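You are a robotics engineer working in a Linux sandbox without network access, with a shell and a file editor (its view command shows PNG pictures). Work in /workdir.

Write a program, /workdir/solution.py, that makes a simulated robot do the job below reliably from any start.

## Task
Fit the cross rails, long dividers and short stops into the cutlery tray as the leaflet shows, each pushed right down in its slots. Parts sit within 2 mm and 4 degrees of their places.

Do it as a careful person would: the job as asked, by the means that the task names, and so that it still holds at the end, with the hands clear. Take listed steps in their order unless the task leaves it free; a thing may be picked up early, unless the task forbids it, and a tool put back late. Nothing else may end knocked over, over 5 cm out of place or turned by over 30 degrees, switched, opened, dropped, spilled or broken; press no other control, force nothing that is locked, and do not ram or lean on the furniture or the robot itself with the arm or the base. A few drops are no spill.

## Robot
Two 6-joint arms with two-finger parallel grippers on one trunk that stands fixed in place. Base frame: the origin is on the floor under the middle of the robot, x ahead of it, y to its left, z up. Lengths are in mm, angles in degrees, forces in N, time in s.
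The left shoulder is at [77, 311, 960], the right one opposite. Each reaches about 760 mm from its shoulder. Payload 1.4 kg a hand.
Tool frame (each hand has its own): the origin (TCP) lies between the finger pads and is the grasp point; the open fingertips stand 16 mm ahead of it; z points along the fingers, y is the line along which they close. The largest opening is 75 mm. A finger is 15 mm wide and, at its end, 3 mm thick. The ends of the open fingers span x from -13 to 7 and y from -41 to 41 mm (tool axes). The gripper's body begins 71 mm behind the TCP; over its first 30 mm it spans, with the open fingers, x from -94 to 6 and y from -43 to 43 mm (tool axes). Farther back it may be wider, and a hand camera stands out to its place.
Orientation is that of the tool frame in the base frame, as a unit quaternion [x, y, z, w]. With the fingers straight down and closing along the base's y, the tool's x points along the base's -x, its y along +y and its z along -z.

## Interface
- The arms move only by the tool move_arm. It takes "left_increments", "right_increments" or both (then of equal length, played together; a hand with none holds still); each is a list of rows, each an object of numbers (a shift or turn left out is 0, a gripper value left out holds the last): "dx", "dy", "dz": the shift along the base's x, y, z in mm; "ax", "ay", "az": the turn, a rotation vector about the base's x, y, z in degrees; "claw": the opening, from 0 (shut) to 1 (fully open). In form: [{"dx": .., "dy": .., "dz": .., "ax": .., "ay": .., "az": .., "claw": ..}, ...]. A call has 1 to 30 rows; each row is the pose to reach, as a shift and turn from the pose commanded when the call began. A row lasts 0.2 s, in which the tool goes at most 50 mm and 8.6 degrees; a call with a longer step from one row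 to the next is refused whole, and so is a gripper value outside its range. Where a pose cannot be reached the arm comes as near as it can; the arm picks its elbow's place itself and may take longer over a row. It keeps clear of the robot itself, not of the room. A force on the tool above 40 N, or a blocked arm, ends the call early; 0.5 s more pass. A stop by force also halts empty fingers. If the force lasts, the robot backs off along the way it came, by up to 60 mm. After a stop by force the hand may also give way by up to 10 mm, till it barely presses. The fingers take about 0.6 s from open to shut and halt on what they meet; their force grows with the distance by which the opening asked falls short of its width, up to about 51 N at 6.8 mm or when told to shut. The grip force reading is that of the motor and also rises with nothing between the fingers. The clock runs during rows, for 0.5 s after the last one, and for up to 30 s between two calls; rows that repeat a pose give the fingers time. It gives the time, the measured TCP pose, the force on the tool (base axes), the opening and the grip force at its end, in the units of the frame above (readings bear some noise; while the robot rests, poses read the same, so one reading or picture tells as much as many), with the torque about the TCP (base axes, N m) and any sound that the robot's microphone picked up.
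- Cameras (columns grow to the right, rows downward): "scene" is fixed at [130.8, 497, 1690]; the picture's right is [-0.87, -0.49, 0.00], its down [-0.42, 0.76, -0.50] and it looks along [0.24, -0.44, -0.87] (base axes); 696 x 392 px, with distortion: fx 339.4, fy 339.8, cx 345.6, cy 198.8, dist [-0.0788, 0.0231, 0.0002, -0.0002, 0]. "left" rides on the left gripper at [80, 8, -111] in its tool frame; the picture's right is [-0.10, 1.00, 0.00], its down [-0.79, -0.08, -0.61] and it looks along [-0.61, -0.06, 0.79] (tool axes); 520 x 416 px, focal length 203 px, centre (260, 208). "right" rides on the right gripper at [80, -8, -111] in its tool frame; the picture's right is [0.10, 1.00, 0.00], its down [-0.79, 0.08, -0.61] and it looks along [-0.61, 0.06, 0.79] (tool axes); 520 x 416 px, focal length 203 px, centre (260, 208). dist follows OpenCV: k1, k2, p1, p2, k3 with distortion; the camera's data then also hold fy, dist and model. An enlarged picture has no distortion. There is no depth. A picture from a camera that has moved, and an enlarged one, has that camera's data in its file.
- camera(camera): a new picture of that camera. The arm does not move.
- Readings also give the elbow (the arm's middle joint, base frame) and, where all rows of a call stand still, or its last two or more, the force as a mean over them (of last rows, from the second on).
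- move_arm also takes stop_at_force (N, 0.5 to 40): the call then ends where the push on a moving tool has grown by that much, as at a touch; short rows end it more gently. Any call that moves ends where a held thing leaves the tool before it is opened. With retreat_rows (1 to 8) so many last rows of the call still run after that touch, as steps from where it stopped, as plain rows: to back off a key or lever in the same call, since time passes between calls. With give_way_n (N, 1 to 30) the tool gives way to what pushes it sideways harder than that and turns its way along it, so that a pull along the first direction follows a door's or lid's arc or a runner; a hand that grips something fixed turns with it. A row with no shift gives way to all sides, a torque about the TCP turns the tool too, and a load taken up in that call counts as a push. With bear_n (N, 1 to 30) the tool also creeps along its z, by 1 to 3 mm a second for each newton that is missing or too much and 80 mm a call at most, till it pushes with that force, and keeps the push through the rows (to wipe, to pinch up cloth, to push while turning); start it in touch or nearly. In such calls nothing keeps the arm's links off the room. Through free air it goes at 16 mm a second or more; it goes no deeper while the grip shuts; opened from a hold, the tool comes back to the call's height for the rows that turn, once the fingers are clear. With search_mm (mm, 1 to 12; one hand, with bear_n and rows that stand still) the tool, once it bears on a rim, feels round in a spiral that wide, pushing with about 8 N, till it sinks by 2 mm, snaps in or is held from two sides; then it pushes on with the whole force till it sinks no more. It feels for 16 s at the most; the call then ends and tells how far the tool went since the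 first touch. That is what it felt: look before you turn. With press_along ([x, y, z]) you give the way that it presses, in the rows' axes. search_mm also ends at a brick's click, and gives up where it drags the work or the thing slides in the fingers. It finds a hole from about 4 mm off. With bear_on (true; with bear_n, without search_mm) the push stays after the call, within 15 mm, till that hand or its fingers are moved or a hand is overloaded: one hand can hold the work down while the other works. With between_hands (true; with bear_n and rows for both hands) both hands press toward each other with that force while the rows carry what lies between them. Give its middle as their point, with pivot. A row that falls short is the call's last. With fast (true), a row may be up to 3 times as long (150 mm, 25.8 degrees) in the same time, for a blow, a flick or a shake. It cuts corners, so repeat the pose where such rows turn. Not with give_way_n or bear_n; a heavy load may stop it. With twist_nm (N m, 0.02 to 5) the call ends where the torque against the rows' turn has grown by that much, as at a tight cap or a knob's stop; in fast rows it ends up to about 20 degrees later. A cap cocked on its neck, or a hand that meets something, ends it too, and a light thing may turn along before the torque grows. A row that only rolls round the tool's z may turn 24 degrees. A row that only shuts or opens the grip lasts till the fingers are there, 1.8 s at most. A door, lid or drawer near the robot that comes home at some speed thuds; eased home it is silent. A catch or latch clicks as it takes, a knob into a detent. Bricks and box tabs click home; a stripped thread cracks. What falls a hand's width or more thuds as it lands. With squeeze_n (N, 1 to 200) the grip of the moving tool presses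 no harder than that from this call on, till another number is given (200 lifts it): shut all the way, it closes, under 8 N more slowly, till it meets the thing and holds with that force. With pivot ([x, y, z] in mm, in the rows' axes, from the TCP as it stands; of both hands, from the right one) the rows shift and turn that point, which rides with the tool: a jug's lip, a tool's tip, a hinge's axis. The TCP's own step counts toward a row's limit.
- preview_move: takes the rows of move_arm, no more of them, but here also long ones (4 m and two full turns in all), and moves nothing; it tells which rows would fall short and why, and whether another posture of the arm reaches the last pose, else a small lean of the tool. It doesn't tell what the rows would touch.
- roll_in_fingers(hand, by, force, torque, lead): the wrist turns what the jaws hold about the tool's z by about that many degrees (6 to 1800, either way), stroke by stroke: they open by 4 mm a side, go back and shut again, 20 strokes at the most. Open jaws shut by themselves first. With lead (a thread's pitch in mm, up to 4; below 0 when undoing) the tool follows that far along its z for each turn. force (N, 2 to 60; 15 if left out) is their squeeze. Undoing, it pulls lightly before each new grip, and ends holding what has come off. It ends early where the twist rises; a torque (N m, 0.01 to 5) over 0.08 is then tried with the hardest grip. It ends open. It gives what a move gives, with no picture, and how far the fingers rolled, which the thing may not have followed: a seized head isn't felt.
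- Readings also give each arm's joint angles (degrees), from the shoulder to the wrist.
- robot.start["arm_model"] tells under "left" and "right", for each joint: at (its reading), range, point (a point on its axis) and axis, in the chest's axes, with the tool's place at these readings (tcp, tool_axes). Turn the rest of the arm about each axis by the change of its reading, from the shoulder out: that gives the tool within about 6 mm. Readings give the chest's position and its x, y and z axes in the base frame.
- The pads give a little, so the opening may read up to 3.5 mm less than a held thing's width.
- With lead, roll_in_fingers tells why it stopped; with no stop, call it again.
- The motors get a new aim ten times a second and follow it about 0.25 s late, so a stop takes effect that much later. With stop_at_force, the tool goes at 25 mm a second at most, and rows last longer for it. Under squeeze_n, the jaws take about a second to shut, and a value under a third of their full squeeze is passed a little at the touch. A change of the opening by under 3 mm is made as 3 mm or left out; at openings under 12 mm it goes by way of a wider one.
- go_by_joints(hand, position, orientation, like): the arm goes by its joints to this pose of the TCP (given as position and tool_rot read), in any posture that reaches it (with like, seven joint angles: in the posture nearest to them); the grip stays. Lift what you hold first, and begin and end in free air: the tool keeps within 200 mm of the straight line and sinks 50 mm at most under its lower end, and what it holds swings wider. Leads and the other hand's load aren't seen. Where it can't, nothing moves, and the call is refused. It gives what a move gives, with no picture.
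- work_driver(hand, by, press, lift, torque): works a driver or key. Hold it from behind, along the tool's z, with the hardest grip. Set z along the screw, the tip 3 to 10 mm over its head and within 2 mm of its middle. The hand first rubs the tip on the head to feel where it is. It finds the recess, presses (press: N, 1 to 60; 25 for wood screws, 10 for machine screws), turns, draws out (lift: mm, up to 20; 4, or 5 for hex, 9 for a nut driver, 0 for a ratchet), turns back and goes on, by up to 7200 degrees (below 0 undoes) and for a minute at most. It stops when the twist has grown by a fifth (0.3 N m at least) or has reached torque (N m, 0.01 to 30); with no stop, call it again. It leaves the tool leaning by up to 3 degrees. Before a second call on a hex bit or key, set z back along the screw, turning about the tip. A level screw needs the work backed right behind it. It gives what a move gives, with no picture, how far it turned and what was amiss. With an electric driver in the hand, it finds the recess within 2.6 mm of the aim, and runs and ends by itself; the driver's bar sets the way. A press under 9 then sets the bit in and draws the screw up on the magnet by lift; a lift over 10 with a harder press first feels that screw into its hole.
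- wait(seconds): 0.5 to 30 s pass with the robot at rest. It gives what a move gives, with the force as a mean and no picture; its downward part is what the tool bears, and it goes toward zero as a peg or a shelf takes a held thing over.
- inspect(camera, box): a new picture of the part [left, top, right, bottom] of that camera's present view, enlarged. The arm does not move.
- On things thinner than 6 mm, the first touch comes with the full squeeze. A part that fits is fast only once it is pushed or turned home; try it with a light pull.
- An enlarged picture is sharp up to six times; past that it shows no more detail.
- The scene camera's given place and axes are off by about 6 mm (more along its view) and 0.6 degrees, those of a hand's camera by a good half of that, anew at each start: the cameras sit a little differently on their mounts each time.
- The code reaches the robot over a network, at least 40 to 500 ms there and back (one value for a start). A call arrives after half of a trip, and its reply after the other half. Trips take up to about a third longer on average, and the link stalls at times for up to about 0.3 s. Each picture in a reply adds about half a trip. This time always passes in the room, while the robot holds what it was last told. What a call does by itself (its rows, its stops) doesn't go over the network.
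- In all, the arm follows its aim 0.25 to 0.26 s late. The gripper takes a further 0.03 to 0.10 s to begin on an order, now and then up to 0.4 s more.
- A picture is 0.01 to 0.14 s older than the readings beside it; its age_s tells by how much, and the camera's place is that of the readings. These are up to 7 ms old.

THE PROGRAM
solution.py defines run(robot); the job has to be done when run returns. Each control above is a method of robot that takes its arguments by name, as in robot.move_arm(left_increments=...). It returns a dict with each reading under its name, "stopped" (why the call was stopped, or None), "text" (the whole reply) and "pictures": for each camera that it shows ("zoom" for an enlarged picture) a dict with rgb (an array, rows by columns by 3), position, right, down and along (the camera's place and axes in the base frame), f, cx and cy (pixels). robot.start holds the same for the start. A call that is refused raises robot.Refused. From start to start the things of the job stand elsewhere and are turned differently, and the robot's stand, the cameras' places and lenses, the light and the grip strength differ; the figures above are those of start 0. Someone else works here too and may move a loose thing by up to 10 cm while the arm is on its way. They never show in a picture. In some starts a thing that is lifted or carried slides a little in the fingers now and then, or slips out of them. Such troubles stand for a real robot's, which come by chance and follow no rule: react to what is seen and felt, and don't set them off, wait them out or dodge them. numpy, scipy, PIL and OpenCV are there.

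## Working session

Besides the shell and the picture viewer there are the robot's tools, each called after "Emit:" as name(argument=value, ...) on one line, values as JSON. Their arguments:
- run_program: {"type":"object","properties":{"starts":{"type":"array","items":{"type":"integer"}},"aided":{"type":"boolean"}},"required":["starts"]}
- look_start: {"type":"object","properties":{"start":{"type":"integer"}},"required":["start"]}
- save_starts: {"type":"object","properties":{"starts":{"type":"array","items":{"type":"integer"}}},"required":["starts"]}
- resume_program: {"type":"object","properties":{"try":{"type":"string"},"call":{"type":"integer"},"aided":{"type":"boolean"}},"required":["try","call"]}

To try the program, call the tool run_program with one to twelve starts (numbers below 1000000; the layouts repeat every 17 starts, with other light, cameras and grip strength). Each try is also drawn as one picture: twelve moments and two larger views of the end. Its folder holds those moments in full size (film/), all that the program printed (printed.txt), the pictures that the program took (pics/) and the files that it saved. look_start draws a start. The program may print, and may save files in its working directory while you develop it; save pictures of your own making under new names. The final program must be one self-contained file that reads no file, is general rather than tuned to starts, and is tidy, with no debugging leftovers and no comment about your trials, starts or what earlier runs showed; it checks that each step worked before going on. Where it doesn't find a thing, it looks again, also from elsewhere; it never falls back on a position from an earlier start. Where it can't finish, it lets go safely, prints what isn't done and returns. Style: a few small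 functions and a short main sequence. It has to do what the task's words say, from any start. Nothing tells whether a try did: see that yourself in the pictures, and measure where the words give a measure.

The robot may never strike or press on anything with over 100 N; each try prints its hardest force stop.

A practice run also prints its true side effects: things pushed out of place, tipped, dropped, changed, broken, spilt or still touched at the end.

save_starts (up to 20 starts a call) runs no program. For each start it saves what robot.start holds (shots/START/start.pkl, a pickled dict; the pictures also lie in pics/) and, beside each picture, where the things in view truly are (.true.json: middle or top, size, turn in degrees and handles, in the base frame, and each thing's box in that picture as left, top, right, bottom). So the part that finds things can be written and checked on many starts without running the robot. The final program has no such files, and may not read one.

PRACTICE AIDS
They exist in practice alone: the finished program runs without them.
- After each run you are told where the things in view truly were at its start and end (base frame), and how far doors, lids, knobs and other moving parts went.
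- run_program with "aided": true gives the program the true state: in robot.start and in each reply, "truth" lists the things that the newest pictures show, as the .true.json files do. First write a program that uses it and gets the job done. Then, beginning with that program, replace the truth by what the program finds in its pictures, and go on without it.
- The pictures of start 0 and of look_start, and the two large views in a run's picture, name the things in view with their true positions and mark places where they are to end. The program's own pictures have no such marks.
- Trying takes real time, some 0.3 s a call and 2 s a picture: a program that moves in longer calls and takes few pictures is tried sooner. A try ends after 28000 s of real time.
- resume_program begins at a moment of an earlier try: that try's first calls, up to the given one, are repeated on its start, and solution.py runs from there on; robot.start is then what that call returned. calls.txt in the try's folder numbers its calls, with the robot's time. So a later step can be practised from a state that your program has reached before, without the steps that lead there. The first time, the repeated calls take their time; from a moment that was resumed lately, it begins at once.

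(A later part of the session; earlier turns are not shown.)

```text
truly, at the start (base frame, mm): cutlery tray middle [445.0, 35.0, 768.0], turned -90.0 degrees; cross rail middle [496.0, -96.0, 751.0], turned -1.0 degrees; cross rail middle [445.0, -160.0, 756.0], turned 0.0 degrees; long divider middle [445.0, -200.0, 770.0], turned -90.0 degrees; long divider middle [445.0, -240.0, 770.0], turned -90.0 degrees; long divider middle [445.0, -280.0, 770.0], turned -90.0 degrees; short stop middle [363.0, 207.0, 770.0], turned -90.0 degrees; short stop middle [418.0, 207.0, 770.0], turned -90.0 degrees; short stop middle [473.0, 207.0, 770.0], turned -90.0 degrees; short stop middle [528.0, 207.0, 770.0], turned -90.0 degrees; brown mailer right front ear middle [309.0, 410.0, 741.0], turned to -0.0 degrees (shut 90.0, open 0.0); brown mailer front wall middle [308.0, 520.0, 741.0], turned to 0.0 degrees (shut 90.0, open 0.0); brown mailer middle [395.0, 520.0, 741.0], turned -90.0 degrees; brown mailer right outer wall middle [395.0, 401.0, 741.0], turned to -0.0 degrees (shut 90.0, open 0.0); brown mailer right wall top middle [395.0, 367.0, 741.0], turned to 0.0 degrees (shut 90.0, open 0.0); brown mailer left front ear middle [309.0, 630.0, 741.0], turned to -0.0 degrees (shut 90.0, open 0.0)
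truly, at the end (base frame, mm): cutlery tray middle [445.0, 35.0, 768.0], turned -90.0 degrees; cross rail middle [435.0, 35.0, 757.0], turned 90.0 degrees; cross rail middle [355.0, 35.0, 757.0], turned 90.0 degrees; long divider middle [444.0, 87.0, 771.0], turned -90.0 degrees; long divider middle [444.0, 35.0, 771.0], turned -90.0 degrees; long divider middle [445.0, -16.0, 771.0], turned -90.0 degrees; short stop middle [495.0, -43.0, 771.0], turned -91.0 degrees; short stop middle [494.0, 61.0, 771.0], turned -90.0 degrees; short stop middle [539.0, 10.0, 772.0], turned -90.0 degrees; short stop middle [540.0, 113.0, 771.0], turned -90.0 degrees; brown mailer right front ear middle [309.0, 410.0, 741.0], turned to -0.0 degrees (shut 90.0, open 0.0); brown mailer front wall middle [308.0, 520.0, 741.0], turned to 0.0 degrees (shut 90.0, open 0.0); brown mailer right outer wall middle [395.0, 401.0, 741.0], turned to -0.0 degrees (shut 90.0, open 0.0); brown mailer right wall top middle [395.0, 367.0, 741.0], turned to 0.0 degrees (shut 90.0, open 0.0); brown mailer right inner wall middle [395.0, 334.0, 741.0], turned to 0.0 degrees (shut 90.0, open 0.0); brown mailer middle [395.0, 520.0, 741.0], turned -90.0 degrees
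truly, parts that move: brown mailer right front ear turns from 90 (shut) to 0 (open) degrees: -0 at the start, -0 to -0 on the way, -0 at the end; brown mailer front wall turns from 90 (shut) to 0 (open) degrees: 0 at the start, 0 to 0 on the way, 0 at the end; brown mailer right outer wall turns from 90 (shut) to 0 (open) degrees: -0 at the start, -0 to -0 on the way, -0 at the end; brown mailer right wall top turns from 90 (shut) to 0 (open) degrees: 0 at the start, 0 to 0 on the way, 0 at the end; brown mailer left front ear turns from 90 (shut) to 0 (open) degrees: -0 at the start, -0 to -0 on the way, -0 at the end; brown mailer right inner wall turns from 90 (shut) to 0 (open) degrees: 0 at the start, 0 to 0 on the way, 0 at the end; brown mailer right back ear turns from 90 (shut) to 0 (open) degrees: 0 at the start, 0 to 0 on the way, 0 at the end; brown mailer right lid wing turns from 90 (shut) to 0 (open) degrees: 0 at the start, 0 to 0 on the way, 0 at the end
[421] All nine parts are seated.

start 204: the program ran to its end; ended at 742 s after 476 calls; force stops 0; side effects: none; picture: runs/026_start204/film.png
truly, at the start (base frame, mm): cutlery tray middle [545.0, 35.0, 768.0], turned -90.0 degrees; cross rail middle [545.0, -120.0, 756.0], turned 0.0 degrees; cross rail middle [545.0, -160.0, 756.0], turned 0.0 degrees; long divider middle [545.0, -200.0, 770.0], turned -90.0 degrees; long divider middle [545.0, -240.0, 770.0], turned -90.0 degrees; long divider middle [545.0, -280.0, 770.0], turned -90.0 degrees; short stop middle [463.0, 207.0, 770.0], turned -90.0 degrees; short stop middle [518.0, 207.0, 770.0], turned -90.0 degrees; short stop middle [573.0, 207.0, 770.0], turned -90.0 degrees; short stop middle [628.0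, 207.0, 770.0], turned -90.0 degrees; brown mailer front wall middle [408.0, 520.0, 741.0], turned to 0.0 degrees (shut 90.0, open 0.0); brown mailer right front ear middle [409.0, 410.0, 741.0], turned to -0.0 degrees (shut 90.0, open 0.0); brown mailer left front ear middle [409.0, 630.0, 741.0], turned to -0.0 degrees (shut 90.0, open 0.0); brown mailer middle [495.0, 520.0, 741.0], turned -90.0 degrees; brown mailer right outer wall middle [495.0, 401.0, 741.0], turned to -0.0 degrees (shut 90.0, open 0.0); brown mailer right wall top middle [495.0, 367.0, 741.0], turned to 0.0 degrees (shut 90.0, open 0.0)
truly, at the end (base frame, mm): cutlery tray middle [534.0, 39.0, 768.0], turned -89.0 degrees; cross rail middle [524.0, 39.0, 757.0], turned 92.0 degrees; cross rail middle [444.0, 37.0, 757.0], turned 92.0 degrees; long divider middle [533.0, 91.0, 771.0], turned -89.0 degrees; long divider middle [534.0, 39.0, 771.0], turned -89.0 degrees; long divider middle [536.0, -12.0, 771.0], turned -89.0 degrees; short stop middle [586.0, -38.0, 771.0], turned -89.0 degrees; short stop middle [628.0, 118.0, 771.0], turned -89.0 degrees; short stop middle [630.0, 16.0, 771.0], turned -88.0 degrees; short stop middle [583.0, 66.0, 771.0], turned -89.0 degrees; brown mailer right front ear middle [409.0, 410.0, 741.0], turned to -0.0 degrees (shut 90.0, open 0.0); brown mailer front wall middle [408.0, 520.0, 741.0], turned to 0.0 degrees (shut 90.0, open 0.0); brown mailer right outer wall middle [495.0, 401.0, 741.0], turned to -0.0 degrees (shut 90.0, open 0.0); brown mailer right wall top middle [495.0, 367.0, 741.0], turned to 0.0 degrees (shut 90.0, open 0.0); brown mailer right inner wall middle [495.0, 334.0, 741.0], turned to 0.0 degrees (shut 90.0, open 0.0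); brown mailer middle [495.0, 520.0, 741.0], turned -90.0 degrees
truly, parts that move: brown mailer front wall turns from 90 (shut) to 0 (open) degrees: 0 at the start, 0 to 0 on the way, 0 at the end; brown mailer right front ear turns from 90 (shut) to 0 (open) degrees: -0 at the start, -0 to -0 on the way, -0 at the end; brown mailer left front ear turns from 90 (shut) to 0 (open) degrees: -0 at the start, -0 to -0 on the way, -0 at the end; brown mailer right outer wall turns from 90 (shut) to 0 (open) degrees: -0 at the start, -0 to -0 on the way, -0 at the end; brown mailer right wall top turns from 90 (shut) to 0 (open) degrees: 0 at the start, 0 to 0 on the way, 0 at the end; brown mailer right inner wall turns from 90 (shut) to 0 (open) degrees: 0 at the start, 0 to 0 on the way, 0 at the end; brown mailer right back ear turns from 90 (shut) to 0 (open) degrees: 0 at the start, 0 to 0 on the way, 0 at the end; brown mailer right lid wing turns from 90 (shut) to 0 (open) degrees: 0 at the start, 0 to 0 on the way, 0 at the end
[476] All nine parts are seated.

start 205: the program ran to its end; ended at 908 s after 553 calls; force stops 0; side effects: none; picture: runs/026_start205/film.png
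truly, at the start (base frame, mm): cutlery tray middle [345.0, -165.0, 768.0], turned -90.0 degrees; cross rail middle [345.0, -320.0, 756.0], turned 0.0 degrees; cross rail middle [345.0, -360.0, 756.0], turned 0.0 degrees; long divider middle [345.0, -400.0, 770.0], turned -90.0 degrees; long divider middle [345.0, -440.0, 770.0], turned -90.0 degrees; long divider middle [385.0, -504.0, 765.0], turned -89.0 degrees; short stop middle [263.0, 7.0, 770.0], turned -90.0 degrees; short stop middle [318.0, 7.0, 770.0], turned -90.0 degrees; short stop middle [373.0, 7.0, 770.0], turned -90.0 degrees; short stop middle [428.0, 7.0, 770.0], turned -90.0 degrees; brown mailer right inner wall middle [295.0, 134.0, 741.0], turned to 0.0 degrees (shut 90.0, open 0.0); brown mailer right wall top middle [295.0, 167.0, 741.0], turned to 0.0 degrees (shut 90.0, open 0.0); brown mailer right outer wall middle [295.0, 201.0, 741.0], turned to -0.0 degrees (shut 90.0, open 0.0); brown mailer right front ear middle [209.0, 210.0, 741.0], turned to -0.0 degrees (shut 90.0, open 0.0); brown mailer right back ear middle [381.0, 210.0, 741.0], turned to 0.0 degrees (shut 90.0, open 0.0); brown mailer right lid wing middle [468.0, 221.0, 741.0], turned to 0.0 degrees (shut 90.0, open 0.0)
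truly, at the end (base frame, mm): cutlery tray middle [345.0, -165.0, 768.0], turned -90.0 degrees; cross rail middle [335.0, -165.0, 757.0], turned 90.0 degrees; cross rail middle [255.0, -165.0, 757.0], turned 90.0 degrees; long divider middle [345.0, -113.0, 771.0], turned -90.0 degrees; long divider middle [345.0, -216.0, 771.0], turned -90.0 degrees; long divider middle [344.0, -165.0, 771.0], turned -90.0 degrees; short stop middle [394.0, -139.0, 771.0], turned -91.0 degrees; short stop middle [439.0, -190.0, 772.0], turned -90.0 degrees; short stop middle [395.0, -242.0, 771.0], turned -90.0 degrees; short stop middle [440.0, -88.0, 771.0], turned -90.0 degrees; brown mailer left outer wall middle [295.0, 439.0, 741.0], turned to -0.0 degrees (shut 90.0, open 0.0); brown mailer left inner wall middle [295.0, 506.0, 741.0], turned to 0.0 degrees (shut 90.0, open 0.0); brown mailer middle [295.0, 320.0, 741.0], turned -90.0 degrees; bumper box middle [295.0, 600.0, 749.0], turned -3.0 degrees; brown mailer back wall middle [382.0, 320.0, 741.0], turned to -0.0 degrees (shut 90.0, open 0.0); brown mailer left lid wing middle [468.0, 419.0, 741.0], turned to 0.0 degrees (shut 90.0, open 0.0)
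truly, parts that move: brown mailer right inner wall turns from 90 (shut) to 0 (open) degrees: 0 at the start, 0 to 0 on the way, 0 at the end; brown mailer right wall top turns from 90 (shut) to 0 (open) degrees: 0 at the start, 0 to 0 on the way, 0 at the end; brown mailer right outer wall turns from 90 (shut) to 0 (open) degrees: -0 at the start, -0 to -0 on the way, -0 at the end; brown mailer right front ear turns from 90 (shut) to 0 (open) degrees: -0 at the start, -0 to -0 on the way, -0 at the end; brown mailer right back ear turns from 90 (shut) to 0 (open) degrees: 0 at the start, 0 to 0 on the way, 0 at the end; brown mailer right lid wing turns from 90 (shut) to 0 (open) degrees: 0 at the start, 0 to 0 on the way, 0 at the end; brown mailer back wall turns from 90 (shut) to 0 (open) degrees: -0 at the start, -0 to -0 on the way, -0 at the end; brown mailer left outer wall turns from 90 (shut) to 0 (open) degrees: -0 at the start, -0 to -0 on the way, -0 at the end
[196] Trying again: a long divider does not go into its slots.
[553] All nine parts are seated.

start 206: the program ran to its end; ended at 663 s after 427 calls; force stops 0; side effects: none; picture: runs/026_start206/film.png
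truly, at the start (base frame, mm): cutlery tray middle [445.0, 35.0, 768.0], turned -90.0 degrees; cross rail middle [445.0, -120.0, 756.0], turned 0.0 degrees; cross rail middle [445.0, -160.0, 756.0], turned 0.0 degrees; long divider middle [445.0, -200.0, 770.0], turned -90.0 degrees; long divider middle [445.0, -240.0, 770.0], turned -90.0 degrees; long divider middle [450.0, -307.0, 765.0], turned -91.0 degrees; short stop middle [363.0, 207.0, 770.0], turned -90.0 degrees; short stop middle [418.0, 207.0, 770.0], turned -90.0 degrees; short stop middle [473.0, 207.0, 770.0], turned -90.0 degrees; short stop middle [528.0, 207.0, 770.0], turned -90.0 degrees; brown mailer front wall middle [308.0, 520.0, 741.0], turned to 0.0 degrees (shut 90.0, open 0.0); brown mailer right front ear middle [309.0, 410.0, 741.0], turned to -0.0 degrees (shut 90.0, open 0.0); brown mailer middle [395.0, 520.0, 741.0], turned -90.0 degrees; brown mailer right outer wall middle [395.0, 401.0, 741.0], turned to -0.0 degrees (shut 90.0, open 0.0); brown mailer right wall top middle [395.0, 367.0, 741.0], turned to 0.0 degrees (shut 90.0, open 0.0); brown mailer left front ear middle [309.0, 630.0, 741.0], turned to -0.0 degrees (shut 90.0, open 0.0)
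truly, at the end (base frame, mm): cutlery tray middle [445.0, 35.0, 768.0], turned -90.0 degrees; cross rail middle [435.0, 35.0, 757.0], turned 90.0 degrees; cross rail middle [355.0, 35.0, 757.0], turned 90.0 degrees; long divider middle [444.0, 87.0, 771.0], turned -90.0 degrees; long divider middle [444.0, 35.0, 771.0], turned -90.0 degrees; long divider middle [445.0, -16.0, 771.0], turned -90.0 degrees; short stop middle [495.0, -43.0, 772.0], turned -91.0 degrees; short stop middle [539.0, 10.0, 772.0], turned -89.0 degrees; short stop middle [540.0, 112.0, 772.0], turned -90.0 degrees; short stop middle [494.0, 61.0, 771.0], turned -90.0 degrees; brown mailer right lid wing middle [568.0, 420.0, 741.0], turned to 0.0 degrees (shut 90.0, open 0.0)
truly, parts that move: brown mailer front wall turns from 90 (shut) to 0 (open) degrees: 0 at the start, 0 to 0 on the way, 0 at the end; brown mailer right front ear turns from 90 (shut) to 0 (open) degrees: -0 at the start, -0 to -0 on the way, -0 at the end; brown mailer right outer wall turns from 90 (shut) to 0 (open) degrees: -0 at the start, -0 to -0 on the way, -0 at the end; brown mailer right wall top turns from 90 (shut) to 0 (open) degrees: 0 at the start, 0 to 0 on the way, 0 at the end; brown mailer left front ear turns from 90 (shut) to 0 (open) degrees: -0 at the start, -0 to -0 on the way, -0 at the end; brown mailer right inner wall turns from 90 (shut) to 0 (open) degrees: 0 at the start, 0 to 0 on the way, 0 at the end; brown mailer right back ear turns from 90 (shut) to 0 (open) degrees: 0 at the start, 0 to 0 on the way, 0 at the end; brown mailer right lid wing turns from 90 (shut) to 0 (open) degrees: 0 at the start, 0 to 0 on the way, 0 at the end
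[427] All nine parts are seated.

start 207: the program ran to its end; ended at 713 s after 475 calls; force stops 0; side effects: none; picture: runs/026_start207/film.png
truly, at the start (base frame, mm): cutlery tray middle [445.0, 35.0, 768.0], turned -90.0 degrees; cross rail middle [445.0, -120.0, 756.0], turned 0.0 degrees; cross rail middle [445.0, -160.0, 756.0], turned 0.0 degrees; long divider middle [445.0, -200.0, 770.0], turned -90.0 degrees; long divider middle [445.0, -240.0, 770.0], turned -90.0 degrees; long divider middle [443.0, -303.0, 765.0], turned -93.0 degrees; short stop middle [363.0, 207.0, 770.0], turned -90.0 degrees; short stop middle [418.0, 207.0, 770.0], turned -90.0 degrees; short stop middle [473.0, 207.0, 770.0], turned -90.0 degrees; short stop middle [528.0, 207.0, 770.0], turned -90.0 degrees; brown mailer right inner wall middle [395.0, 334.0, 741.0], turned to 0.0 degrees (shut 90.0, open 0.0); brown mailer right wall top middle [395.0, 367.0, 741.0], turned to 0.0 degrees (shut 90.0, open 0.0); brown mailer right outer wall middle [395.0, 401.0, 741.0], turned to -0.0 degrees (shut 90.0, open 0.0); brown mailer right front ear middle [309.0, 410.0, 741.0], turned to -0.0 degrees (shut 90.0, open 0.0); brown mailer right back ear middle [481.0, 410.0, 741.0], turned to 0.0 degrees (shut 90.0, open 0.0); brown mailer right lid wing middle [568.0, 420.0, 741.0], turned to 0.0 degrees (shut 90.0, open 0.0)
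truly, at the end (base frame, mm): cutlery tray middle [445.0, 35.0, 768.0], turned -90.0 degrees; cross rail middle [435.0, 35.0, 757.0], turned 90.0 degrees; cross rail middle [355.0, 35.0, 757.0], turned 90.0 degrees; long divider middle [445.0, 87.0, 771.0], turned -90.0 degrees; long divider middle [446.0, 35.0, 771.0], turned -90.0 degrees; long divider middle [445.0, -17.0, 771.0], turned -90.0 degrees; short stop middle [495.0, -43.0, 771.0], turned -90.0 degrees; short stop middle [495.0, 61.0, 772.0], turned -89.0 degrees; short stop middle [540.0, 112.0, 771.0], turned -90.0 degrees; short stop middle [540.0, 9.0, 772.0], turned -90.0 degrees; brown mailer right outer wall middle [395.0, 401.0, 741.0], turned to -0.0 degrees (shut 90.0, open 0.0); brown mailer right wall top middle [395.0, 367.0, 741.0], turned to 0.0 degrees (shut 90.0, open 0.0); brown mailer right inner wall middle [395.0, 334.0, 741.0], turned to 0.0 degrees (shut 90.0, open 0.0); brown mailer middle [395.0, 520.0, 741.0], turned -90.0 degrees; brown mailer right back ear middle [481.0, 410.0, 741.0], turned to 0.0 degrees (shut 90.0, open 0.0); brown mailer left front ear middle [309.0, 630.0, 741.0], turned to -0.0 degrees (shut 90.0, open 0.0)
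truly, parts that move: brown mailer right inner wall turns from 90 (shut) to 0 (open) degrees: 0 at the start, 0 to 0 on the way, 0 at the end; brown mailer right wall top turns from 90 (shut) to 0 (open) degrees: 0 at the start, 0 to 0 on the way, 0 at the end; brown mailer right outer wall turns from 90 (shut) to 0 (open) degrees: -0 at the start, -0 to -0 on the way, -0 at the end; brown mailer right front ear turns from 90 (shut) to 0 (open) degrees: -0 at the start, -0 to -0 on the way, -0 at the end; brown mailer right back ear turns from 90 (shut) to 0 (open) degrees: 0 at the start, 0 to 0 on the way, 0 at the end; brown mailer right lid wing turns from 90 (shut) to 0 (open) degrees: 0 at the start, 0 to 0 on the way, 0 at the end; brown mailer front wall turns from 90 (shut) to 0 (open) degrees: 0 at the start, 0 to 0 on the way, 0 at the end; brown mailer back wall turns from 90 (shut) to 0 (open) degrees: -0 at the start, -0 to -0 on the way, -0 at the end
[475] All nine parts are seated.

start 208: the program ran to its end; ended at 680 s after 487 calls; force stops 0; side effects: none; picture: runs/026_start208/film.png
truly, at the start (base frame, mm): cutlery tray middle [545.0, 35.0, 768.0], turned -90.0 degrees; cross rail middle [545.0, -120.0, 756.0], turned 0.0 degrees; cross rail middle [545.0, -160.0, 756.0], turned 0.0 degrees; long divider middle [545.0, -200.0, 770.0], turned -90.0 degrees; long divider middle [545.0, -240.0, 770.0], turned -90.0 degrees; long divider middle [514.0, -312.0, 765.0], turned -92.0 degrees; short stop middle [463.0, 207.0, 770.0], turned -90.0 degrees; short stop middle [518.0, 207.0, 770.0], turned -90.0 degrees; short stop middle [573.0, 207.0, 770.0], turned -90.0 degrees; short stop middle [628.0, 207.0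, 770.0], turned -90.0 degrees; brown mailer front wall middle [408.0, 520.0, 741.0], turned to 0.0 degrees (shut 90.0, open 0.0); brown mailer right front ear middle [409.0, 410.0, 741.0], turned to -0.0 degrees (shut 90.0, open 0.0); brown mailer left front ear middle [409.0, 630.0, 741.0], turned to -0.0 degrees (shut 90.0, open 0.0); brown mailer middle [495.0, 520.0, 741.0], turned -90.0 degrees; brown mailer right outer wall middle [495.0, 401.0, 741.0], turned to -0.0 degrees (shut 90.0, open 0.0); brown mailer right wall top middle [495.0, 367.0, 741.0], turned to 0.0 degrees (shut 90.0, open 0.0)
truly, at the end (base frame, mm): cutlery tray middle [536.0, 36.0, 768.0], turned -90.0 degrees; cross rail middle [526.0, 36.0, 757.0], turned 90.0 degrees; cross rail middle [446.0, 35.0, 757.0], turned 90.0 degrees; long divider middle [535.0, 87.0, 771.0], turned -90.0 degrees; long divider middle [536.0, 36.0, 771.0], turned -90.0 degrees; long divider middle [536.0, -15.0, 771.0], turned -90.0 degrees; short stop middle [631.0, 113.0, 771.0], turned -90.0 degrees; short stop middle [631.0, 11.0, 771.0], turned -90.0 degrees; short stop middle [586.0, -41.0, 771.0], turned -90.0 degrees; short stop middle [585.0, 62.0, 772.0], turned -89.0 degrees; brown mailer right outer wall middle [495.0, 401.0, 741.0], turned to -0.0 degrees (shut 90.0, open 0.0); brown mailer right wall top middle [495.0, 367.0, 741.0], turned to 0.0 degrees (shut 90.0, open 0.0); brown mailer right inner wall middle [495.0, 334.0, 741.0], turned to 0.0 degrees (shut 90.0, open 0.0); brown mailer right back ear middle [581.0, 410.0, 741.0], turned to 0.0 degrees (shut 90.0, open 0.0)
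truly, parts that move: brown mailer front wall turns from 90 (shut) to 0 (open) degrees: 0 at the start, 0 to 0 on the way, 0 at the end; brown mailer right front ear turns from 90 (shut) to 0 (open) degrees: -0 at the start, -0 to -0 on the way, -0 at the end; brown mailer left front ear turns from 90 (shut) to 0 (open) degrees: -0 at the start, -0 to -0 on the way, -0 at the end; brown mailer right outer wall turns from 90 (shut) to 0 (open) degrees: -0 at the start, -0 to -0 on the way, -0 at the end; brown mailer right wall top turns from 90 (shut) to 0 (open) degrees: 0 at the start, 0 to 0 on the way, 0 at the end; brown mailer right inner wall turns from 90 (shut) to 0 (open) degrees: 0 at the start, 0 to 0 on the way, 0 at the end; brown mailer right back ear turns from 90 (shut) to 0 (open) degrees: 0 at the start, 0 to 0 on the way, 0 at the end; brown mailer right lid wing turns from 90 (shut) to 0 (open) degrees: 0 at the start, 0 to 0 on the way, 0 at the end
[487] All nine parts are seated.

start 209: the program ran to its end; ended at 687 s after 431 calls; force stops 0; side effects: none; picture: runs/026_start209/film.png
truly, at the start (base frame, mm): cutlery tray middle [445.0, 35.0, 768.0], turned -90.0 degrees; cross rail middle [445.0, -120.0, 756.0], turned 0.0 degrees; cross rail middle [445.0, -160.0, 756.0], turned 0.0 degrees; long divider middle [445.0, -200.0, 770.0], turned -90.0 degrees; long divider middle [445.0, -240.0, 770.0], turned -90.0 degrees; long divider middle [434.0, -307.0, 765.0], turned -87.0 degrees; short stop middle [363.0, 207.0, 770.0], turned -90.0 degrees; short stop middle [418.0, 207.0, 770.0], turned -90.0 degrees; short stop middle [473.0, 207.0, 770.0], turned -90.0 degrees; short stop middle [528.0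, 207.0, 770.0], turned -90.0 degrees; brown mailer right inner wall middle [395.0, 334.0, 741.0], turned to 0.0 degrees (shut 90.0, open 0.0); brown mailer right wall top middle [395.0, 367.0, 741.0], turned to 0.0 degrees (shut 90.0, open 0.0); brown mailer right outer wall middle [395.0, 401.0, 741.0], turned to -0.0 degrees (shut 90.0, open 0.0); brown mailer right front ear middle [309.0, 410.0, 741.0], turned to -0.0 degrees (shut 90.0, open 0.0); brown mailer right back ear middle [481.0, 410.0, 741.0], turned to 0.0 degrees (shut 90.0, open 0.0); brown mailer right lid wing middle [568.0, 421.0, 741.0], turned to 0.0 degrees (shut 90.0, open 0.0)
truly, at the end (base frame, mm): cutlery tray middle [445.0, 35.0, 768.0], turned -90.0 degrees; cross rail middle [435.0, 35.0, 757.0], turned 90.0 degrees; cross rail middle [355.0, 35.0, 757.0], turned 90.0 degrees; long divider middle [445.0, 87.0, 771.0], turned -90.0 degrees; long divider middle [445.0, 35.0, 771.0], turned -90.0 degrees; long divider middle [445.0, -16.0, 771.0], turned -90.0 degrees; short stop middle [495.0, -42.0, 771.0], turned -90.0 degrees; short stop middle [540.0, 9.0, 772.0], turned -90.0 degrees; short stop middle [494.0, 62.0, 772.0], turned -89.0 degrees; short stop middle [539.0, 113.0, 771.0], turned -90.0 degrees; brown mailer right front ear middle [309.0, 410.0, 741.0], turned to -0.0 degrees (shut 90.0, open 0.0); brown mailer front wall middle [308.0, 520.0, 741.0], turned to 0.0 degrees (shut 90.0, open 0.0); brown mailer right outer wall middle [395.0, 401.0, 741.0], turned to -0.0 degrees (shut 90.0, open 0.0); brown mailer right wall top middle [395.0, 367.0, 741.0], turned to 0.0 degrees (shut 90.0, open 0.0); brown mailer right inner wall middle [395.0, 334.0, 741.0], turned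 to 0.0 degrees (shut 90.0, open 0.0); brown mailer middle [395.0, 520.0, 741.0], turned -90.0 degrees
truly, parts that move: brown mailer right inner wall turns from 90 (shut) to 0 (open) degrees: 0 at the start, 0 to 0 on the way, 0 at the end; brown mailer right wall top turns from 90 (shut) to 0 (open) degrees: 0 at the start, 0 to 0 on the way, 0 at the end; brown mailer right outer wall turns from 90 (shut) to 0 (open) degrees: -0 at the start, -0 to -0 on the way, -0 at the end; brown mailer right front ear turns from 90 (shut) to 0 (open) degrees: -0 at the start, -0 to -0 on the way, -0 at the end; brown mailer right back ear turns from 90 (shut) to 0 (open) degrees: 0 at the start, 0 to 0 on the way, 0 at the end; brown mailer right lid wing turns from 90 (shut) to 0 (open) degrees: 0 at the start, 0 to 0 on the way, 0 at the end; brown mailer front wall turns from 90 (shut) to 0 (open) degrees: 0 at the start, 0 to 0 on the way, 0 at the end; brown mailer back wall turns from 90 (shut) to 0 (open) degrees: -0 at the start, -0 to -0 on the way, -0 at the end
[431] All nine parts are seated.

start 210: the program ran to its end; ended at 684 s after 409 calls; force stops 0; side effects: none; picture: runs/026_start210/film.png
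truly, at the start (base frame, mm): cutlery tray middle [393.0, -185.0, 768.0], turned -91.0 degrees; cross rail middle [345.0, -320.0, 756.0], turned 0.0 degrees; cross rail middle [345.0, -360.0, 756.0], turned 0.0 degrees; long divider middle [345.0, -400.0, 770.0], turned -90.0 degrees; long divider middle [345.0, -440.0, 770.0], turned -90.0 degrees; long divider middle [352.0, -507.0, 765.0], turned -90.0 degrees; short stop middle [263.0, 7.0, 770.0], turned -90.0 degrees; short stop middle [318.0, 7.0, 770.0], turned -90.0 degrees; short stop middle [373.0, 7.0, 770.0], turned -90.0 degrees; short stop middle [428.0, 7.0, 770.0], turned -90.0 degrees; brown mailer right inner wall middle [295.0, 134.0, 741.0], turned to 0.0 degrees (shut 90.0, open 0.0); brown mailer right wall top middle [295.0, 167.0, 741.0], turned to 0.0 degrees (shut 90.0, open 0.0); brown mailer right outer wall middle [295.0, 201.0, 741.0], turned to -0.0 degrees (shut 90.0, open 0.0); brown mailer right front ear middle [209.0, 210.0, 741.0], turned to -0.0 degrees (shut 90.0, open 0.0); brown mailer right back ear middle [381.0, 210.0, 741.0], turned to 0.0 degrees (shut 90.0, open 0.0); brown mailer right lid wing middle [468.0, 220.0, 741.0], turned to 0.0 degrees (shut 90.0, open 0.0)
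truly, at the end (base frame, mm): cutlery tray middle [393.0, -185.0, 768.0], turned -91.0 degrees; cross rail middle [383.0, -185.0, 757.0], turned 89.0 degrees; cross rail middle [303.0, -184.0, 757.0], turned 89.0 degrees; long divider middle [393.0, -133.0, 771.0], turned -91.0 degrees; long divider middle [392.0, -185.0, 771.0], turned -91.0 degrees; long divider middle [392.0, -236.0, 771.0], turned -91.0 degrees; short stop middle [442.0, -160.0, 771.0], turned -91.0 degrees; short stop middle [441.0, -262.0, 772.0], turned -91.0 degrees; short stop middle [487.0, -211.0, 772.0], turned -90.0 degrees; short stop middle [489.0, -109.0, 771.0], turned -91.0 degrees; brown mailer left outer wall middle [295.0, 439.0, 741.0], turned to -0.0 degrees (shut 90.0, open 0.0); brown mailer left wall top middle [295.0, 473.0, 741.0], turned to 0.0 degrees (shut 90.0, open 0.0); brown mailer left front ear middle [209.0, 430.0, 741.0], turned to -0.0 degrees (shut 90.0, open 0.0); brown mailer left inner wall middle [295.0, 506.0, 741.0], turned to 0.0 degrees (shut 90.0, open 0.0); brown mailer left back ear middle [381.0, 430.0, 741.0], turned to 0.0 degrees (shut 90.0, open 0.0); brown mailer middle [295.0, 320.0, 741.0], turned -90.0 degrees
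truly, parts that move: brown mailer right inner wall turns from 90 (shut) to 0 (open) degrees: 0 at the start, 0 to 0 on the way, 0 at the end; brown mailer right wall top turns from 90 (shut) to 0 (open) degrees: 0 at the start, 0 to 0 on the way, 0 at the end; brown mailer right outer wall turns from 90 (shut) to 0 (open) degrees: -0 at the start, -0 to -0 on the way, -0 at the end; brown mailer right front ear turns from 90 (shut) to 0 (open) degrees: -0 at the start, -0 to -0 on the way, -0 at the end; brown mailer right back ear turns from 90 (shut) to 0 (open) degrees: 0 at the start, 0 to 0 on the way, 0 at the end; brown mailer right lid wing turns from 90 (shut) to 0 (open) degrees: 0 at the start, 0 to 0 on the way, 0 at the end; brown mailer back wall turns from 90 (shut) to 0 (open) degrees: -0 at the start, -0 to -0 on the way, -0 at the end; brown mailer left outer wall turns from 90 (shut) to 0 (open) degrees: -0 at the start, -0 to -0 on the way, -0 at the end
[409] All nine parts are seated.

start 211: the program ran to its end; ended at 821 s after 448 calls; force stops 0; side effects: none; picture: runs/026_start211/film.png
truly, at the start (base frame, mm): cutlery tray middle [545.0, 35.0, 768.0], turned -90.0 degrees; cross rail middle [545.0, -120.0, 756.0], turned 0.0 degrees; cross rail middle [545.0, -160.0, 756.0], turned 0.0 degrees; long divider middle [545.0, -200.0, 770.0], turned -90.0 degrees; long divider middle [545.0, -240.0, 770.0], turned -90.0 degrees; long divider middle [545.0, -280.0, 770.0], turned -90.0 degrees; short stop middle [463.0, 207.0, 770.0], turned -90.0 degrees; short stop middle [518.0, 207.0, 770.0], turned -90.0 degrees; short stop middle [573.0, 207.0, 770.0], turned -90.0 degrees; short stop middle [628.0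, 207.0, 770.0], turned -90.0 degrees; brown mailer right front ear middle [409.0, 410.0, 741.0], turned to -0.0 degrees (shut 90.0, open 0.0); brown mailer front wall middle [408.0, 520.0, 741.0], turned to 0.0 degrees (shut 90.0, open 0.0); brown mailer left front ear middle [409.0, 630.0, 741.0], turned to -0.0 degrees (shut 90.0, open 0.0); brown mailer middle [495.0, 520.0, 741.0], turned -90.0 degrees; brown mailer right outer wall middle [495.0, 401.0, 741.0], turned to -0.0 degrees (shut 90.0, open 0.0); brown mailer right wall top middle [495.0, 367.0, 741.0], turned to 0.0 degrees (shut 90.0, open 0.0)
truly, at the end (base frame, mm): cutlery tray middle [540.0, 36.0, 768.0], turned -90.0 degrees; cross rail middle [530.0, 36.0, 757.0], turned 90.0 degrees; cross rail middle [450.0, 35.0, 757.0], turned 90.0 degrees; long divider middle [540.0, 88.0, 771.0], turned -90.0 degrees; long divider middle [539.0, 36.0, 771.0], turned -90.0 degrees; long divider middle [539.0, -15.0, 771.0], turned -90.0 degrees; short stop middle [590.0, -40.0, 771.0], turned -89.0 degrees; short stop middle [635.0, 114.0, 771.0], turned -90.0 degrees; short stop middle [635.0, 11.0, 771.0], turned -90.0 degrees; short stop middle [589.0, 62.0, 771.0], turned -90.0 degrees; brown mailer right front ear middle [409.0, 410.0, 741.0], turned to -0.0 degrees (shut 90.0, open 0.0); brown mailer front wall middle [408.0, 520.0, 741.0], turned to 0.0 degrees (shut 90.0, open 0.0); brown mailer right outer wall middle [495.0, 401.0, 741.0], turned to -0.0 degrees (shut 90.0, open 0.0); brown mailer right wall top middle [495.0, 367.0, 741.0], turned to 0.0 degrees (shut 90.0, open 0.0); brown mailer middle [495.0, 520.0, 741.0], turned -90.0 degrees; brown mailer left front ear middle [409.0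, 630.0, 741.0], turned to -0.0 degrees (shut 90.0, open 0.0)
truly, parts that move: brown mailer right front ear turns from 90 (shut) to 0 (open) degrees: -0 at the start, -0 to -0 on the way, -0 at the end; brown mailer front wall turns from 90 (shut) to 0 (open) degrees: 0 at the start, 0 to 0 on the way, 0 at the end; brown mailer left front ear turns from 90 (shut) to 0 (open) degrees: -0 at the start, -0 to -0 on the way, -0 at the end; brown mailer right outer wall turns from 90 (shut) to 0 (open) degrees: -0 at the start, -0 to -0 on the way, -0 at the end; brown mailer right wall top turns from 90 (shut) to 0 (open) degrees: 0 at the start, 0 to 0 on the way, 0 at the end; brown mailer right inner wall turns from 90 (shut) to 0 (open) degrees: 0 at the start, 0 to 0 on the way, 0 at the end; brown mailer right back ear turns from 90 (shut) to 0 (open) degrees: 0 at the start, 0 to 0 on the way, 0 at the end; brown mailer right lid wing turns from 90 (shut) to 0 (open) degrees: 0 at the start, 0 to 0 on the way, 0 at the end
[448] All nine parts are seated.
```

```bash
cd /workdir/runs; du -sh 026_start202; df -h /workdir | tail -1; grep -n "=====\|SAID\|NOTE" 026_start202/log.txt | cut -c1-200 | head -30; cat ../dev/st.py; n=$(grep -n "=====" 026_start202/log.txt | tail -1 | cut -d: -f1); tail -n +$n 026_start202/log.txt | grep "state\|work\|shut" | head -60 | cut -c1-220
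```

```text
5.0G	026_start202
/dev/vda        252G   12G   70G  15% /
103:[26] ===== name=cross rail arm=right cost=0.0 seat=[-90.   0.] width=10.0 lean=0.0 giver=0
151:[64] ===== name=cross rail arm=right cost=2.58 seat=[-10.   0.] width=10.0 lean=20.0 giver=0
197:[105] ===== name=long divider arm=right cost=3.9 seat=[ 0.  51.5] width=6.0 lean=30.0 giver=0
237:[140] ===== name=long divider arm=right cost=2.26 seat=[0. 0.] width=6.0 lean=15.0 giver=0
282:[179] ===== name=long divider arm=right cost=0.72 seat=[  0.  -51.5] width=6.0 lean=5.0 giver=0
322:[212] ===== name=short stop arm=left cost=5.76 seat=[95.  77.2] width=6.0 lean=40.0 giver=0
376:[256] ===== name=short stop arm=left cost=3.27 seat=[50.  25.8] width=6.0 lean=25.0 giver=0
435:[304] ===== name=short stop arm=left cost=9.66 seat=[ 95.  -25.8] width=6.0 lean=45.0 giver=0
499:[357] ===== name=short stop arm=right cost=4.76 seat=[ 50.  -77.2] width=6.0 lean=35.0 giver=0
import sys,re
# compact view of a run's states: st.py DIR [first part] [last part]
lines=open(sys.argv[1]+'/log.txt').read().split('\n')
a=int(sys.argv[2]) if len(sys.argv)>2 else 1; b=int(sys.argv[3]) if len(sys.argv)>3 else 99
k=0; share=''
for l in lines:
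    l=re.sub(r' +',' ',l).replace('[ ','[').replace(' ]',']').replace('-0. ','0 ').replace('0. ','0 ')
    if '=====' in l: k+=1
    if not a<=k<=b: continue
    if '_part.jpg' in l: share=l.split('share=')[1].split()[0]; continue
    if '_eye.jpg' in l:
        if float(l.split('share=')[1].split()[0])<0.7: print(l[:90])
        continue
    if ' state ' in l: print(l.replace(' state',''),'s='+share)
    elif ' work ' in l:
        v=re.findall(r'\[([^\]]*)\]',l)[1:]
        o=v[0].split(); p=v[1].split()
        print('    -> z',o[2],'push',p[0],p[1],p[2],'shake',v[2])
    else: print(l[:170])
[367] shut miss=[ 1.1 -0.3 -0.8  0.1  0.   0.1] w=5.1
[373] state x=0.59 y=[15.3 15.4] h=[71.9 71.3] F=[-0.8 -0.3 -0.1] slip=[ 0.7  0.1 -2.1 -0.1  0.2 -0. ] err=[-0.4 -0.8  0.6  0. ]
[377] state x=-0.45 y=[14.5 14.6] h=[54.9 54.9] F=[ 0.1 -0.1  0.1] slip=[ 0.7  0.1 -2.2 -0.1  0.2 -0. ] err=[ 0.3 -0.4 -0.1  0. ]
[378] work offset=[ 0. 15. 50.  0.  0.  0.] push=[ 0.   0.  -2.5  0.   0.   0. ] shake=[0 0 0]
[381] state x=-0.86 y=[16.1 16.2] h=[45.9 45.7] F=[ 0.3  1.3 -0.4] slip=[ 0.7  0.1 -2.2 -0.1  0.1 -0. ] err=[-0.1  0.  -0.2  0. ]
[381] work offset=[ 0. 15. 20.  0.  0.  0.] push=[ 0  0 -1  0  0  0] shake=[0 0 0]
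[384] state x=-0.95 y=[16.1 16.3] h=[19.1 19. ] F=[-0.2  0.3  0.7] slip=[ 0.5 -0.1 -2.1 -0.   0.2  0. ] err=[-0.2  0.1  0.   0. ]
[387] state x=0.24 y=[-1.  -0.9] h=[17.7 17.7] F=[-0.9 -0.3 -1.2] slip=[ 0.5  0.  -2.1  0.   0.2  0. ] err=[ 0.  -0.9  3.7  0. ]
[391] state x=-0.02 y=[-0.6 -0.6] h=[16.4 16.5] F=[0.5 0.2 0.1] slip=[ 0.5 -0.  -2.1  0.   0.2  0. ] err=[-0.3 -0.6  3.5  0. ]
[392] work offset=[ 0.  0. 12.  0.  0.  0.] push=[ 0.   0.  -2.5  0.   0.   0. ] shake=[0 0 0]
[395] state x=-0.84 y=[-0.1  0.2] h=[8.4 8.5] F=[0.7 0.6 0.7] slip=[ 0.5 -0.  -2.1 -0.   0.2 -0. ] err=[-0.1  0.1  3.5  0. ]
[395] work offset=[0. 0. 0. 0. 0. 0.] push=[ 0  0 -3  0  0  0] shake=[0 0 0]
[398] state x=-1.12 y=[-0.1 -0.2] h=[4.5 4.5] F=[-0.3  0.5  4.8] slip=[ 0.5 -0.  -2.1  0.   0.2 -0. ] err=[-0.4 -0.2  3.5  0. ]
[398] work offset=[0. 0. 0. 0. 0. 0.] push=[ 0  0 -3  0  0  0] shake=[0 0 0]
[401] state x=-1.15 y=[-0.2 -0.3] h=[4.5 4.5] F=[-0.3 -0.5  5.7] slip=[ 0.5 -0.  -2.1 -0.   0.2 -0. ] err=[-0.4 -0.3  3.5  0. ]
[401] work offset=[0. 0. 0. 0. 0. 0.] push=[ 0  0 -3  0  0  0] shake=[0 0 0]
[404] state x=-1.2 y=[-0.2 -0.3] h=[4.3 4.3] F=[-0.1  0.4  4.2] slip=[ 0.6  0.1 -2.  -0.   0.2 -0. ] err=[-0.5 -0.3  3.3  0. ]
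[404] work offset=[0. 0. 0. 0. 0. 0.] push=[ 0  0 -3  0  0  0] shake=[0 0 0]
[407] state x=-1.02 y=[-0.4 -0.5] h=[4.3 4.3] F=[-0.1  0.2  4.6] slip=[ 0.6  0.  -2.   0.   0.2  0. ] err=[-0.3 -0.5  3.3  0. ]
[407] work offset=[0. 0. 0. 0. 0. 0.] push=[ 0  0 -3  0  0  0] shake=[0 0 0]
[410] state x=-0.97 y=[-0.3 -0.4] h=[4.1 4.2] F=[1.4 0.2 4.7] slip=[ 0.6  0.1 -1.8 -0.   0.2  0. ] err=[-0.2 -0.3  3.1  0. ]
[410] work offset=[0. 0. 0. 0. 0. 0.] push=[ 0  0 -3  0  0  0] shake=[0 0 0]
[413] state x=-0.52 y=[-0.6 -0.7] h=[4. 4.] F=[0.5 0.7 5. ] slip=[ 0.4 -0.2 -1.5  0.   0.2 -0. ] err=[ 0.2 -0.7  3.   0. ]
[413] work offset=[0. 0. 0. 0. 0. 0.] push=[ 0  0 -3  0  0  0] shake=[0 0 0]
[416] state x=-0.26 y=[-0.7 -0.7] h=[3.9 4. ] F=[0.2 0.2 4.8] slip=[ 0.2 -0.2 -1.3  0.   0.1 -0.1] err=[ 0.4 -0.7  3.   0. ]
[416] work offset=[0. 0. 0. 0. 0. 0.] push=[ 0  0 -3  0  0  0] shake=[0 0 0]
[419] state x=-0.04 y=[-0.6 -0.7] h=[3.9 4. ] F=[0.1 1.  5. ] slip=[ 0.  -0.1 -1.1  0.   0.1 -0. ] err=[ 0.7 -0.7  2.9  0. ]
[419] work offset=[0. 0. 0. 0. 0. 0.] push=[ 0  0 -3  0  0  0] shake=[0 0 0]
[422] state x=0.06 y=[-0.5 -0.5] h=[3.9 4. ] F=[0.1 0.2 4.5] slip=[ 0.   0.  -1.2  0.   0.1  0. ] err=[ 0.7 -0.6  3.   0. ]
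[422] work offset=[0. 0. 0. 0. 0. 0.] push=[ 0  0 -3  0  0  0] shake=[0 0 0]
[425] state x=0.06 y=[-0.5 -0.6] h=[3.9 4. ] F=[ 0.3 -0.3  4.8] slip=[-0.  -0.  -1.1  0.   0.1  0. ] err=[ 0.7 -0.6  3.   0. ]
[425] work offset=[0. 0. 0. 0. 0. 0.] push=[ 0  0 -3  0  0  0] shake=[0 0 0]
[428] state x=0.11 y=[-0.5 -0.5] h=[3.9 4.1] F=[ 1.2 -0.2  4.9] slip=[-0.1 -0.  -1.2  0.   0.1  0. ] err=[ 0.8 -0.5  3.   0. ]
[428] work offset=[0. 0. 0. 0. 0. 0.] push=[ 0  0 -3  0  0  0] shake=[0 0 0]
[431] state x=0.11 y=[-0.4 -0.5] h=[3.9 4.1] F=[-0.6  0.5  5.4] slip=[-0.   0.  -1.2 -0.   0.1  0. ] err=[ 0.8 -0.5  3.   0. ]
[431] work offset=[0. 0. 0. 0. 0. 0.] push=[ 0  0 -3  0  0  0] shake=[0 0 0]
[434] state x=0.15 y=[-0.5 -0.6] h=[3.9 4. ] F=[0.8 0.1 3.8] slip=[-0.   0.  -1.2 -0.   0.1  0. ] err=[ 0.8 -0.5  3.   0. ]
[434] work offset=[0. 0. 0. 0. 0. 0.] push=[ 0  0 -3  0  0  0] shake=[0 0 0]
[437] state x=0.1 y=[-0.5 -0.6] h=[3.9 4.1] F=[-0.2 -1.   5. ] slip=[-0.1 -0.  -1.2  0.   0.1  0. ] err=[ 0.8 -0.5  3.   0. ]
[437] work offset=[0. 0. 0. 0. 0. 0.] push=[ 0  0 -3  0  0  0] shake=[0 0 0]
[440] state x=0.18 y=[-0.4 -0.6] h=[3.9 4.1] F=[0.  0.3 5.4] slip=[-0.1 -0.  -1.2  0.   0.1  0. ] err=[ 0.9 -0.5  3.   0. ]
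[440] work offset=[0. 0. 0. 0. 0. 0.] push=[ 0  0 -3  0  0  0] shake=[0 0 0]
[443] state x=0.22 y=[-0.5 -0.5] h=[3.9 4. ] F=[0.5 1.1 4.6] slip=[-0.1  0.  -1.1  0.   0.1  0. ] err=[ 0.9 -0.5  4.   0. ]
[443] work offset=[0. 0. 0. 0. 0. 0.] push=[ 0  0 -3  0  0  0] shake=[0 0 0]
[446] state x=0.23 y=[-0.5 -0.6] h=[3.9 4. ] F=[0.5 0.  5. ] slip=[-0.1  0.  -1.2 -0.   0.2  0. ] err=[ 0.9 -0.5  4.   0. ]
[446] work offset=[0. 0. 0. 0. 0. 0.] push=[ 0  0 -3  0  0  0] shake=[0 0 0]
[449] state x=0.03 y=[-0.4 -0.5] h=[3.9 4.1] F=[-0.2 -0.2  4.7] slip=[ 0.   0.1 -1.3  0.   0.1 -0. ] err=[ 0.7 -0.5  4.   0. ]
[449] work offset=[0. 0. 0. 0. 0. 0.] push=[ 0  0 -3  0  0  0] shake=[0 0 0]
[452] state x=0.09 y=[-0.6 -0.6] h=[3.9 4. ] F=[0.2 0.1 5.3] slip=[-0.  -0.  -1.2  0.   0.2  0. ] err=[ 0.8 -0.6  4.   0. ]
[452] work offset=[0. 0. 0. 0. 0. 0.] push=[ 0  0 -3  0  0  0] shake=[0 0 0]
[455] state x=0.01 y=[-0.5 -0.6] h=[3.9 4.1] F=[0.2 0.7 4.6] slip=[ 0.1  0.1 -1.4  0.   0.1 -0. ] err=[ 0.7 -0.5  3.   0. ]
[455] work offset=[0. 0. 0. 0. 0. 0.] push=[ 0  0 -3  0  0  0] shake=[0 0 0]
[458] state x=-0.0 y=[-0.6 -0.7] h=[3.9 4. ] F=[ 0.2 -0.7  4.4] slip=[ 0.1 -0.  -1.2  0.   0.1 -0. ] err=[ 0.7 -0.6  2.9  0. ]
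[458] work offset=[0. 0. 0. 0. 0. 0.] push=[ 0  0 -3  0  0  0] shake=[0 0 0]
[461] state x=0.06 y=[-0.6 -0.6] h=[3.8 4. ] F=[0.  0.  4.4] slip=[ 0.2  0.1 -1.3  0.   0.1 -0. ] err=[ 0.7 -0.6  2.9  0. ]
[461] work offset=[0. 0. 0. 0. 0. 0.] push=[ 0  0 -3  0  0  0] shake=[0 0 0]
[464] state x=0.01 y=[-0.6 -0.7] h=[3.9 4.1] F=[0.1 0.4 5.6] slip=[ 0.2  0.  -1.4  0.   0.1 -0. ] err=[ 0.7 -0.6  3.   0. ]
[464] work offset=[0. 0. 0. 0. 0. 0.] push=[ 0  0 -3  0  0  0] shake=[0 0 0]
[467] state x=0.02 y=[-0.6 -0.6] h=[3.8 4. ] F=[0.1 0.1 5.4] slip=[ 0.2  0.  -1.4  0.   0.1 -0. ] err=[ 0.7 -0.6  2.9  0. ]
[467] work offset=[0. 0. 0. 0. 0. 0.] push=[ 0  0 -3  0  0  0] shake=[0 0 0]
```

```bash
cd /workdir/runs; awk '/^\[38[0-9]\]|^\[39[0-9]\]/' 026_start202/log.txt | cut -c1-200; grep -n "while " ../dev/src/*.py
```

```text
[380] d326_eye.jpg share=0.83 moved=[-0.1  0.1 -0.   0.   0.  -0. ]
[381] d327_eye.jpg share=0.86 moved=[ 0.2  0.1  0.5 -0.1 -0.1 -0. ]
[381] d328_part.jpg share=0.85 moved=[-0.   0.1  0.  -0.1 -0.  -0. ]
[381] d329_part.jpg share=0.85 moved=[-0.   0.1  0.  -0.1 -0.  -0. ]
[381] state x=-0.86 y=[16.1 16.2] h=[45.9 45.7] F=[ 0.3  1.3 -0.4] slip=[ 0.7  0.1 -2.2 -0.1  0.1 -0. ] err=[-0.1  0.  -0.2  0. ]
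[381] work offset=[ 0. 15. 20.  0.  0.  0.] push=[ 0  0 -1  0  0  0] shake=[0 0 0]
[383] d330_eye.jpg share=0.81 moved=[-0.   0.  -0.3 -0.  -0.  -0. ]
[384] d331_eye.jpg share=0.87 moved=[-0.5 -0.1 -0.1  0.2  0.   0.2]
[384] d332_part.jpg share=0.53 moved=[-0.2 -0.1  0.1 -0.   0.   0. ]
[384] d333_part.jpg share=0.53 moved=[-0.2 -0.1  0.1 -0.   0.   0. ]
[384] state x=-0.95 y=[16.1 16.3] h=[19.1 19. ] F=[-0.2  0.3  0.7] slip=[ 0.5 -0.1 -2.1 -0.   0.2  0. ] err=[-0.2  0.1  0.   0. ]
[386] d334_eye.jpg share=0.83 moved=[-0.   0.5 -0.2 -0.1 -0.  -0.1]
[387] d335_eye.jpg share=0.85 moved=[ 1.   0.2  0.  -0.1  0.   0.1]
[387] d336_part.jpg share=0.39 moved=[ 0. -0.  0. -0. -0.  0.]
[387] d337_part.jpg share=0.39 moved=[ 0. -0.  0. -0. -0.  0.]
[387] state x=0.24 y=[-1.  -0.9] h=[17.7 17.7] F=[-0.9 -0.3 -1.2] slip=[ 0.5  0.  -2.1  0.   0.2  0. ] err=[ 0.  -0.9  3.7  0. ]
[390] d338_eye.jpg share=0.8 moved=[ 0.1 -0.7 -0.5  0.1 -0.1  0.1]
[391] d339_eye.jpg share=0.85 moved=[-0.6  0.2 -0.2  0.   0.1 -0.2]
[391] d340_part.jpg share=0.34 moved=[ 0.  0. -0. -0.  0. -0.]
[391] d341_part.jpg share=0.34 moved=[ 0.  0. -0. -0.  0. -0.]
[391] state x=-0.02 y=[-0.6 -0.6] h=[16.4 16.5] F=[0.5 0.2 0.1] slip=[ 0.5 -0.  -2.1  0.   0.2  0. ] err=[-0.3 -0.6  3.5  0. ]
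[392] work offset=[ 0.  0. 12.  0.  0.  0.] push=[ 0.   0.  -2.5  0.   0.   0. ] shake=[0 0 0]
[394] d342_eye.jpg share=0.79 moved=[-0.  -0.1 -0.5 -0.  -0.1 -0. ]
[395] d343_eye.jpg share=0.91 moved=[-0.1 -0.6  0.3 -0.  -0.1  0.4]
[395] d344_part.jpg share=0.38 moved=[-0. -0.  0. -0.  0. -0.]
[395] d345_part.jpg share=0.38 moved=[-0. -0.  0. -0.  0. -0.]
[395] state x=-0.84 y=[-0.1  0.2] h=[8.4 8.5] F=[0.7 0.6 0.7] slip=[ 0.5 -0.  -2.1 -0.   0.2 -0. ] err=[-0.1  0.1  3.5  0. ]
[395] work offset=[0. 0. 0. 0. 0. 0.] push=[ 0  0 -3  0  0  0] shake=[0 0 0]
[397] d346_eye.jpg share=0.8 moved=[-0.2 -0.   0.   0.   0.  -0. ]
[398] d347_eye.jpg share=0.92 moved=[ 0.3 -0.4  0.8  0.1  0.   0. ]
[398] d348_part.jpg share=0.33 moved=[-0. -0.  0.  0. -0. -0.]
[398] d349_part.jpg share=0.33 moved=[-0. -0.  0.  0. -0. -0.]
[398] state x=-1.12 y=[-0.1 -0.2] h=[4.5 4.5] F=[-0.3  0.5  4.8] slip=[ 0.5 -0.  -2.1  0.   0.2 -0. ] err=[-0.4 -0.2  3.5  0. ]
[398] work offset=[0. 0. 0. 0. 0. 0.] push=[ 0  0 -3  0  0  0] shake=[0 0 0]
../dev/src/a_geometry.py:84:        while solid.any():
../dev/src/a_geometry.py:88:                while (high + axis <= solid.shape).all() and solid[tuple(map(slice, low, high + axis))].all():
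../dev/src/b_wsearch.py:42:    while len(places) < count and best.max() > 0.05:
../dev/src/d_survey.py:26:    while options and len(sightings) < 5:
../dev/src/e_plan.py:71:    """The ways to hold a part while it goes into this seat, best first."""
../dev/src/f_skills.py:173:    while left > 2.5 + goal[2] / 4 and stuck < 5:
../dev/src/f_skills.py:248:    """Press the freed part while it is not seen right down."""
```

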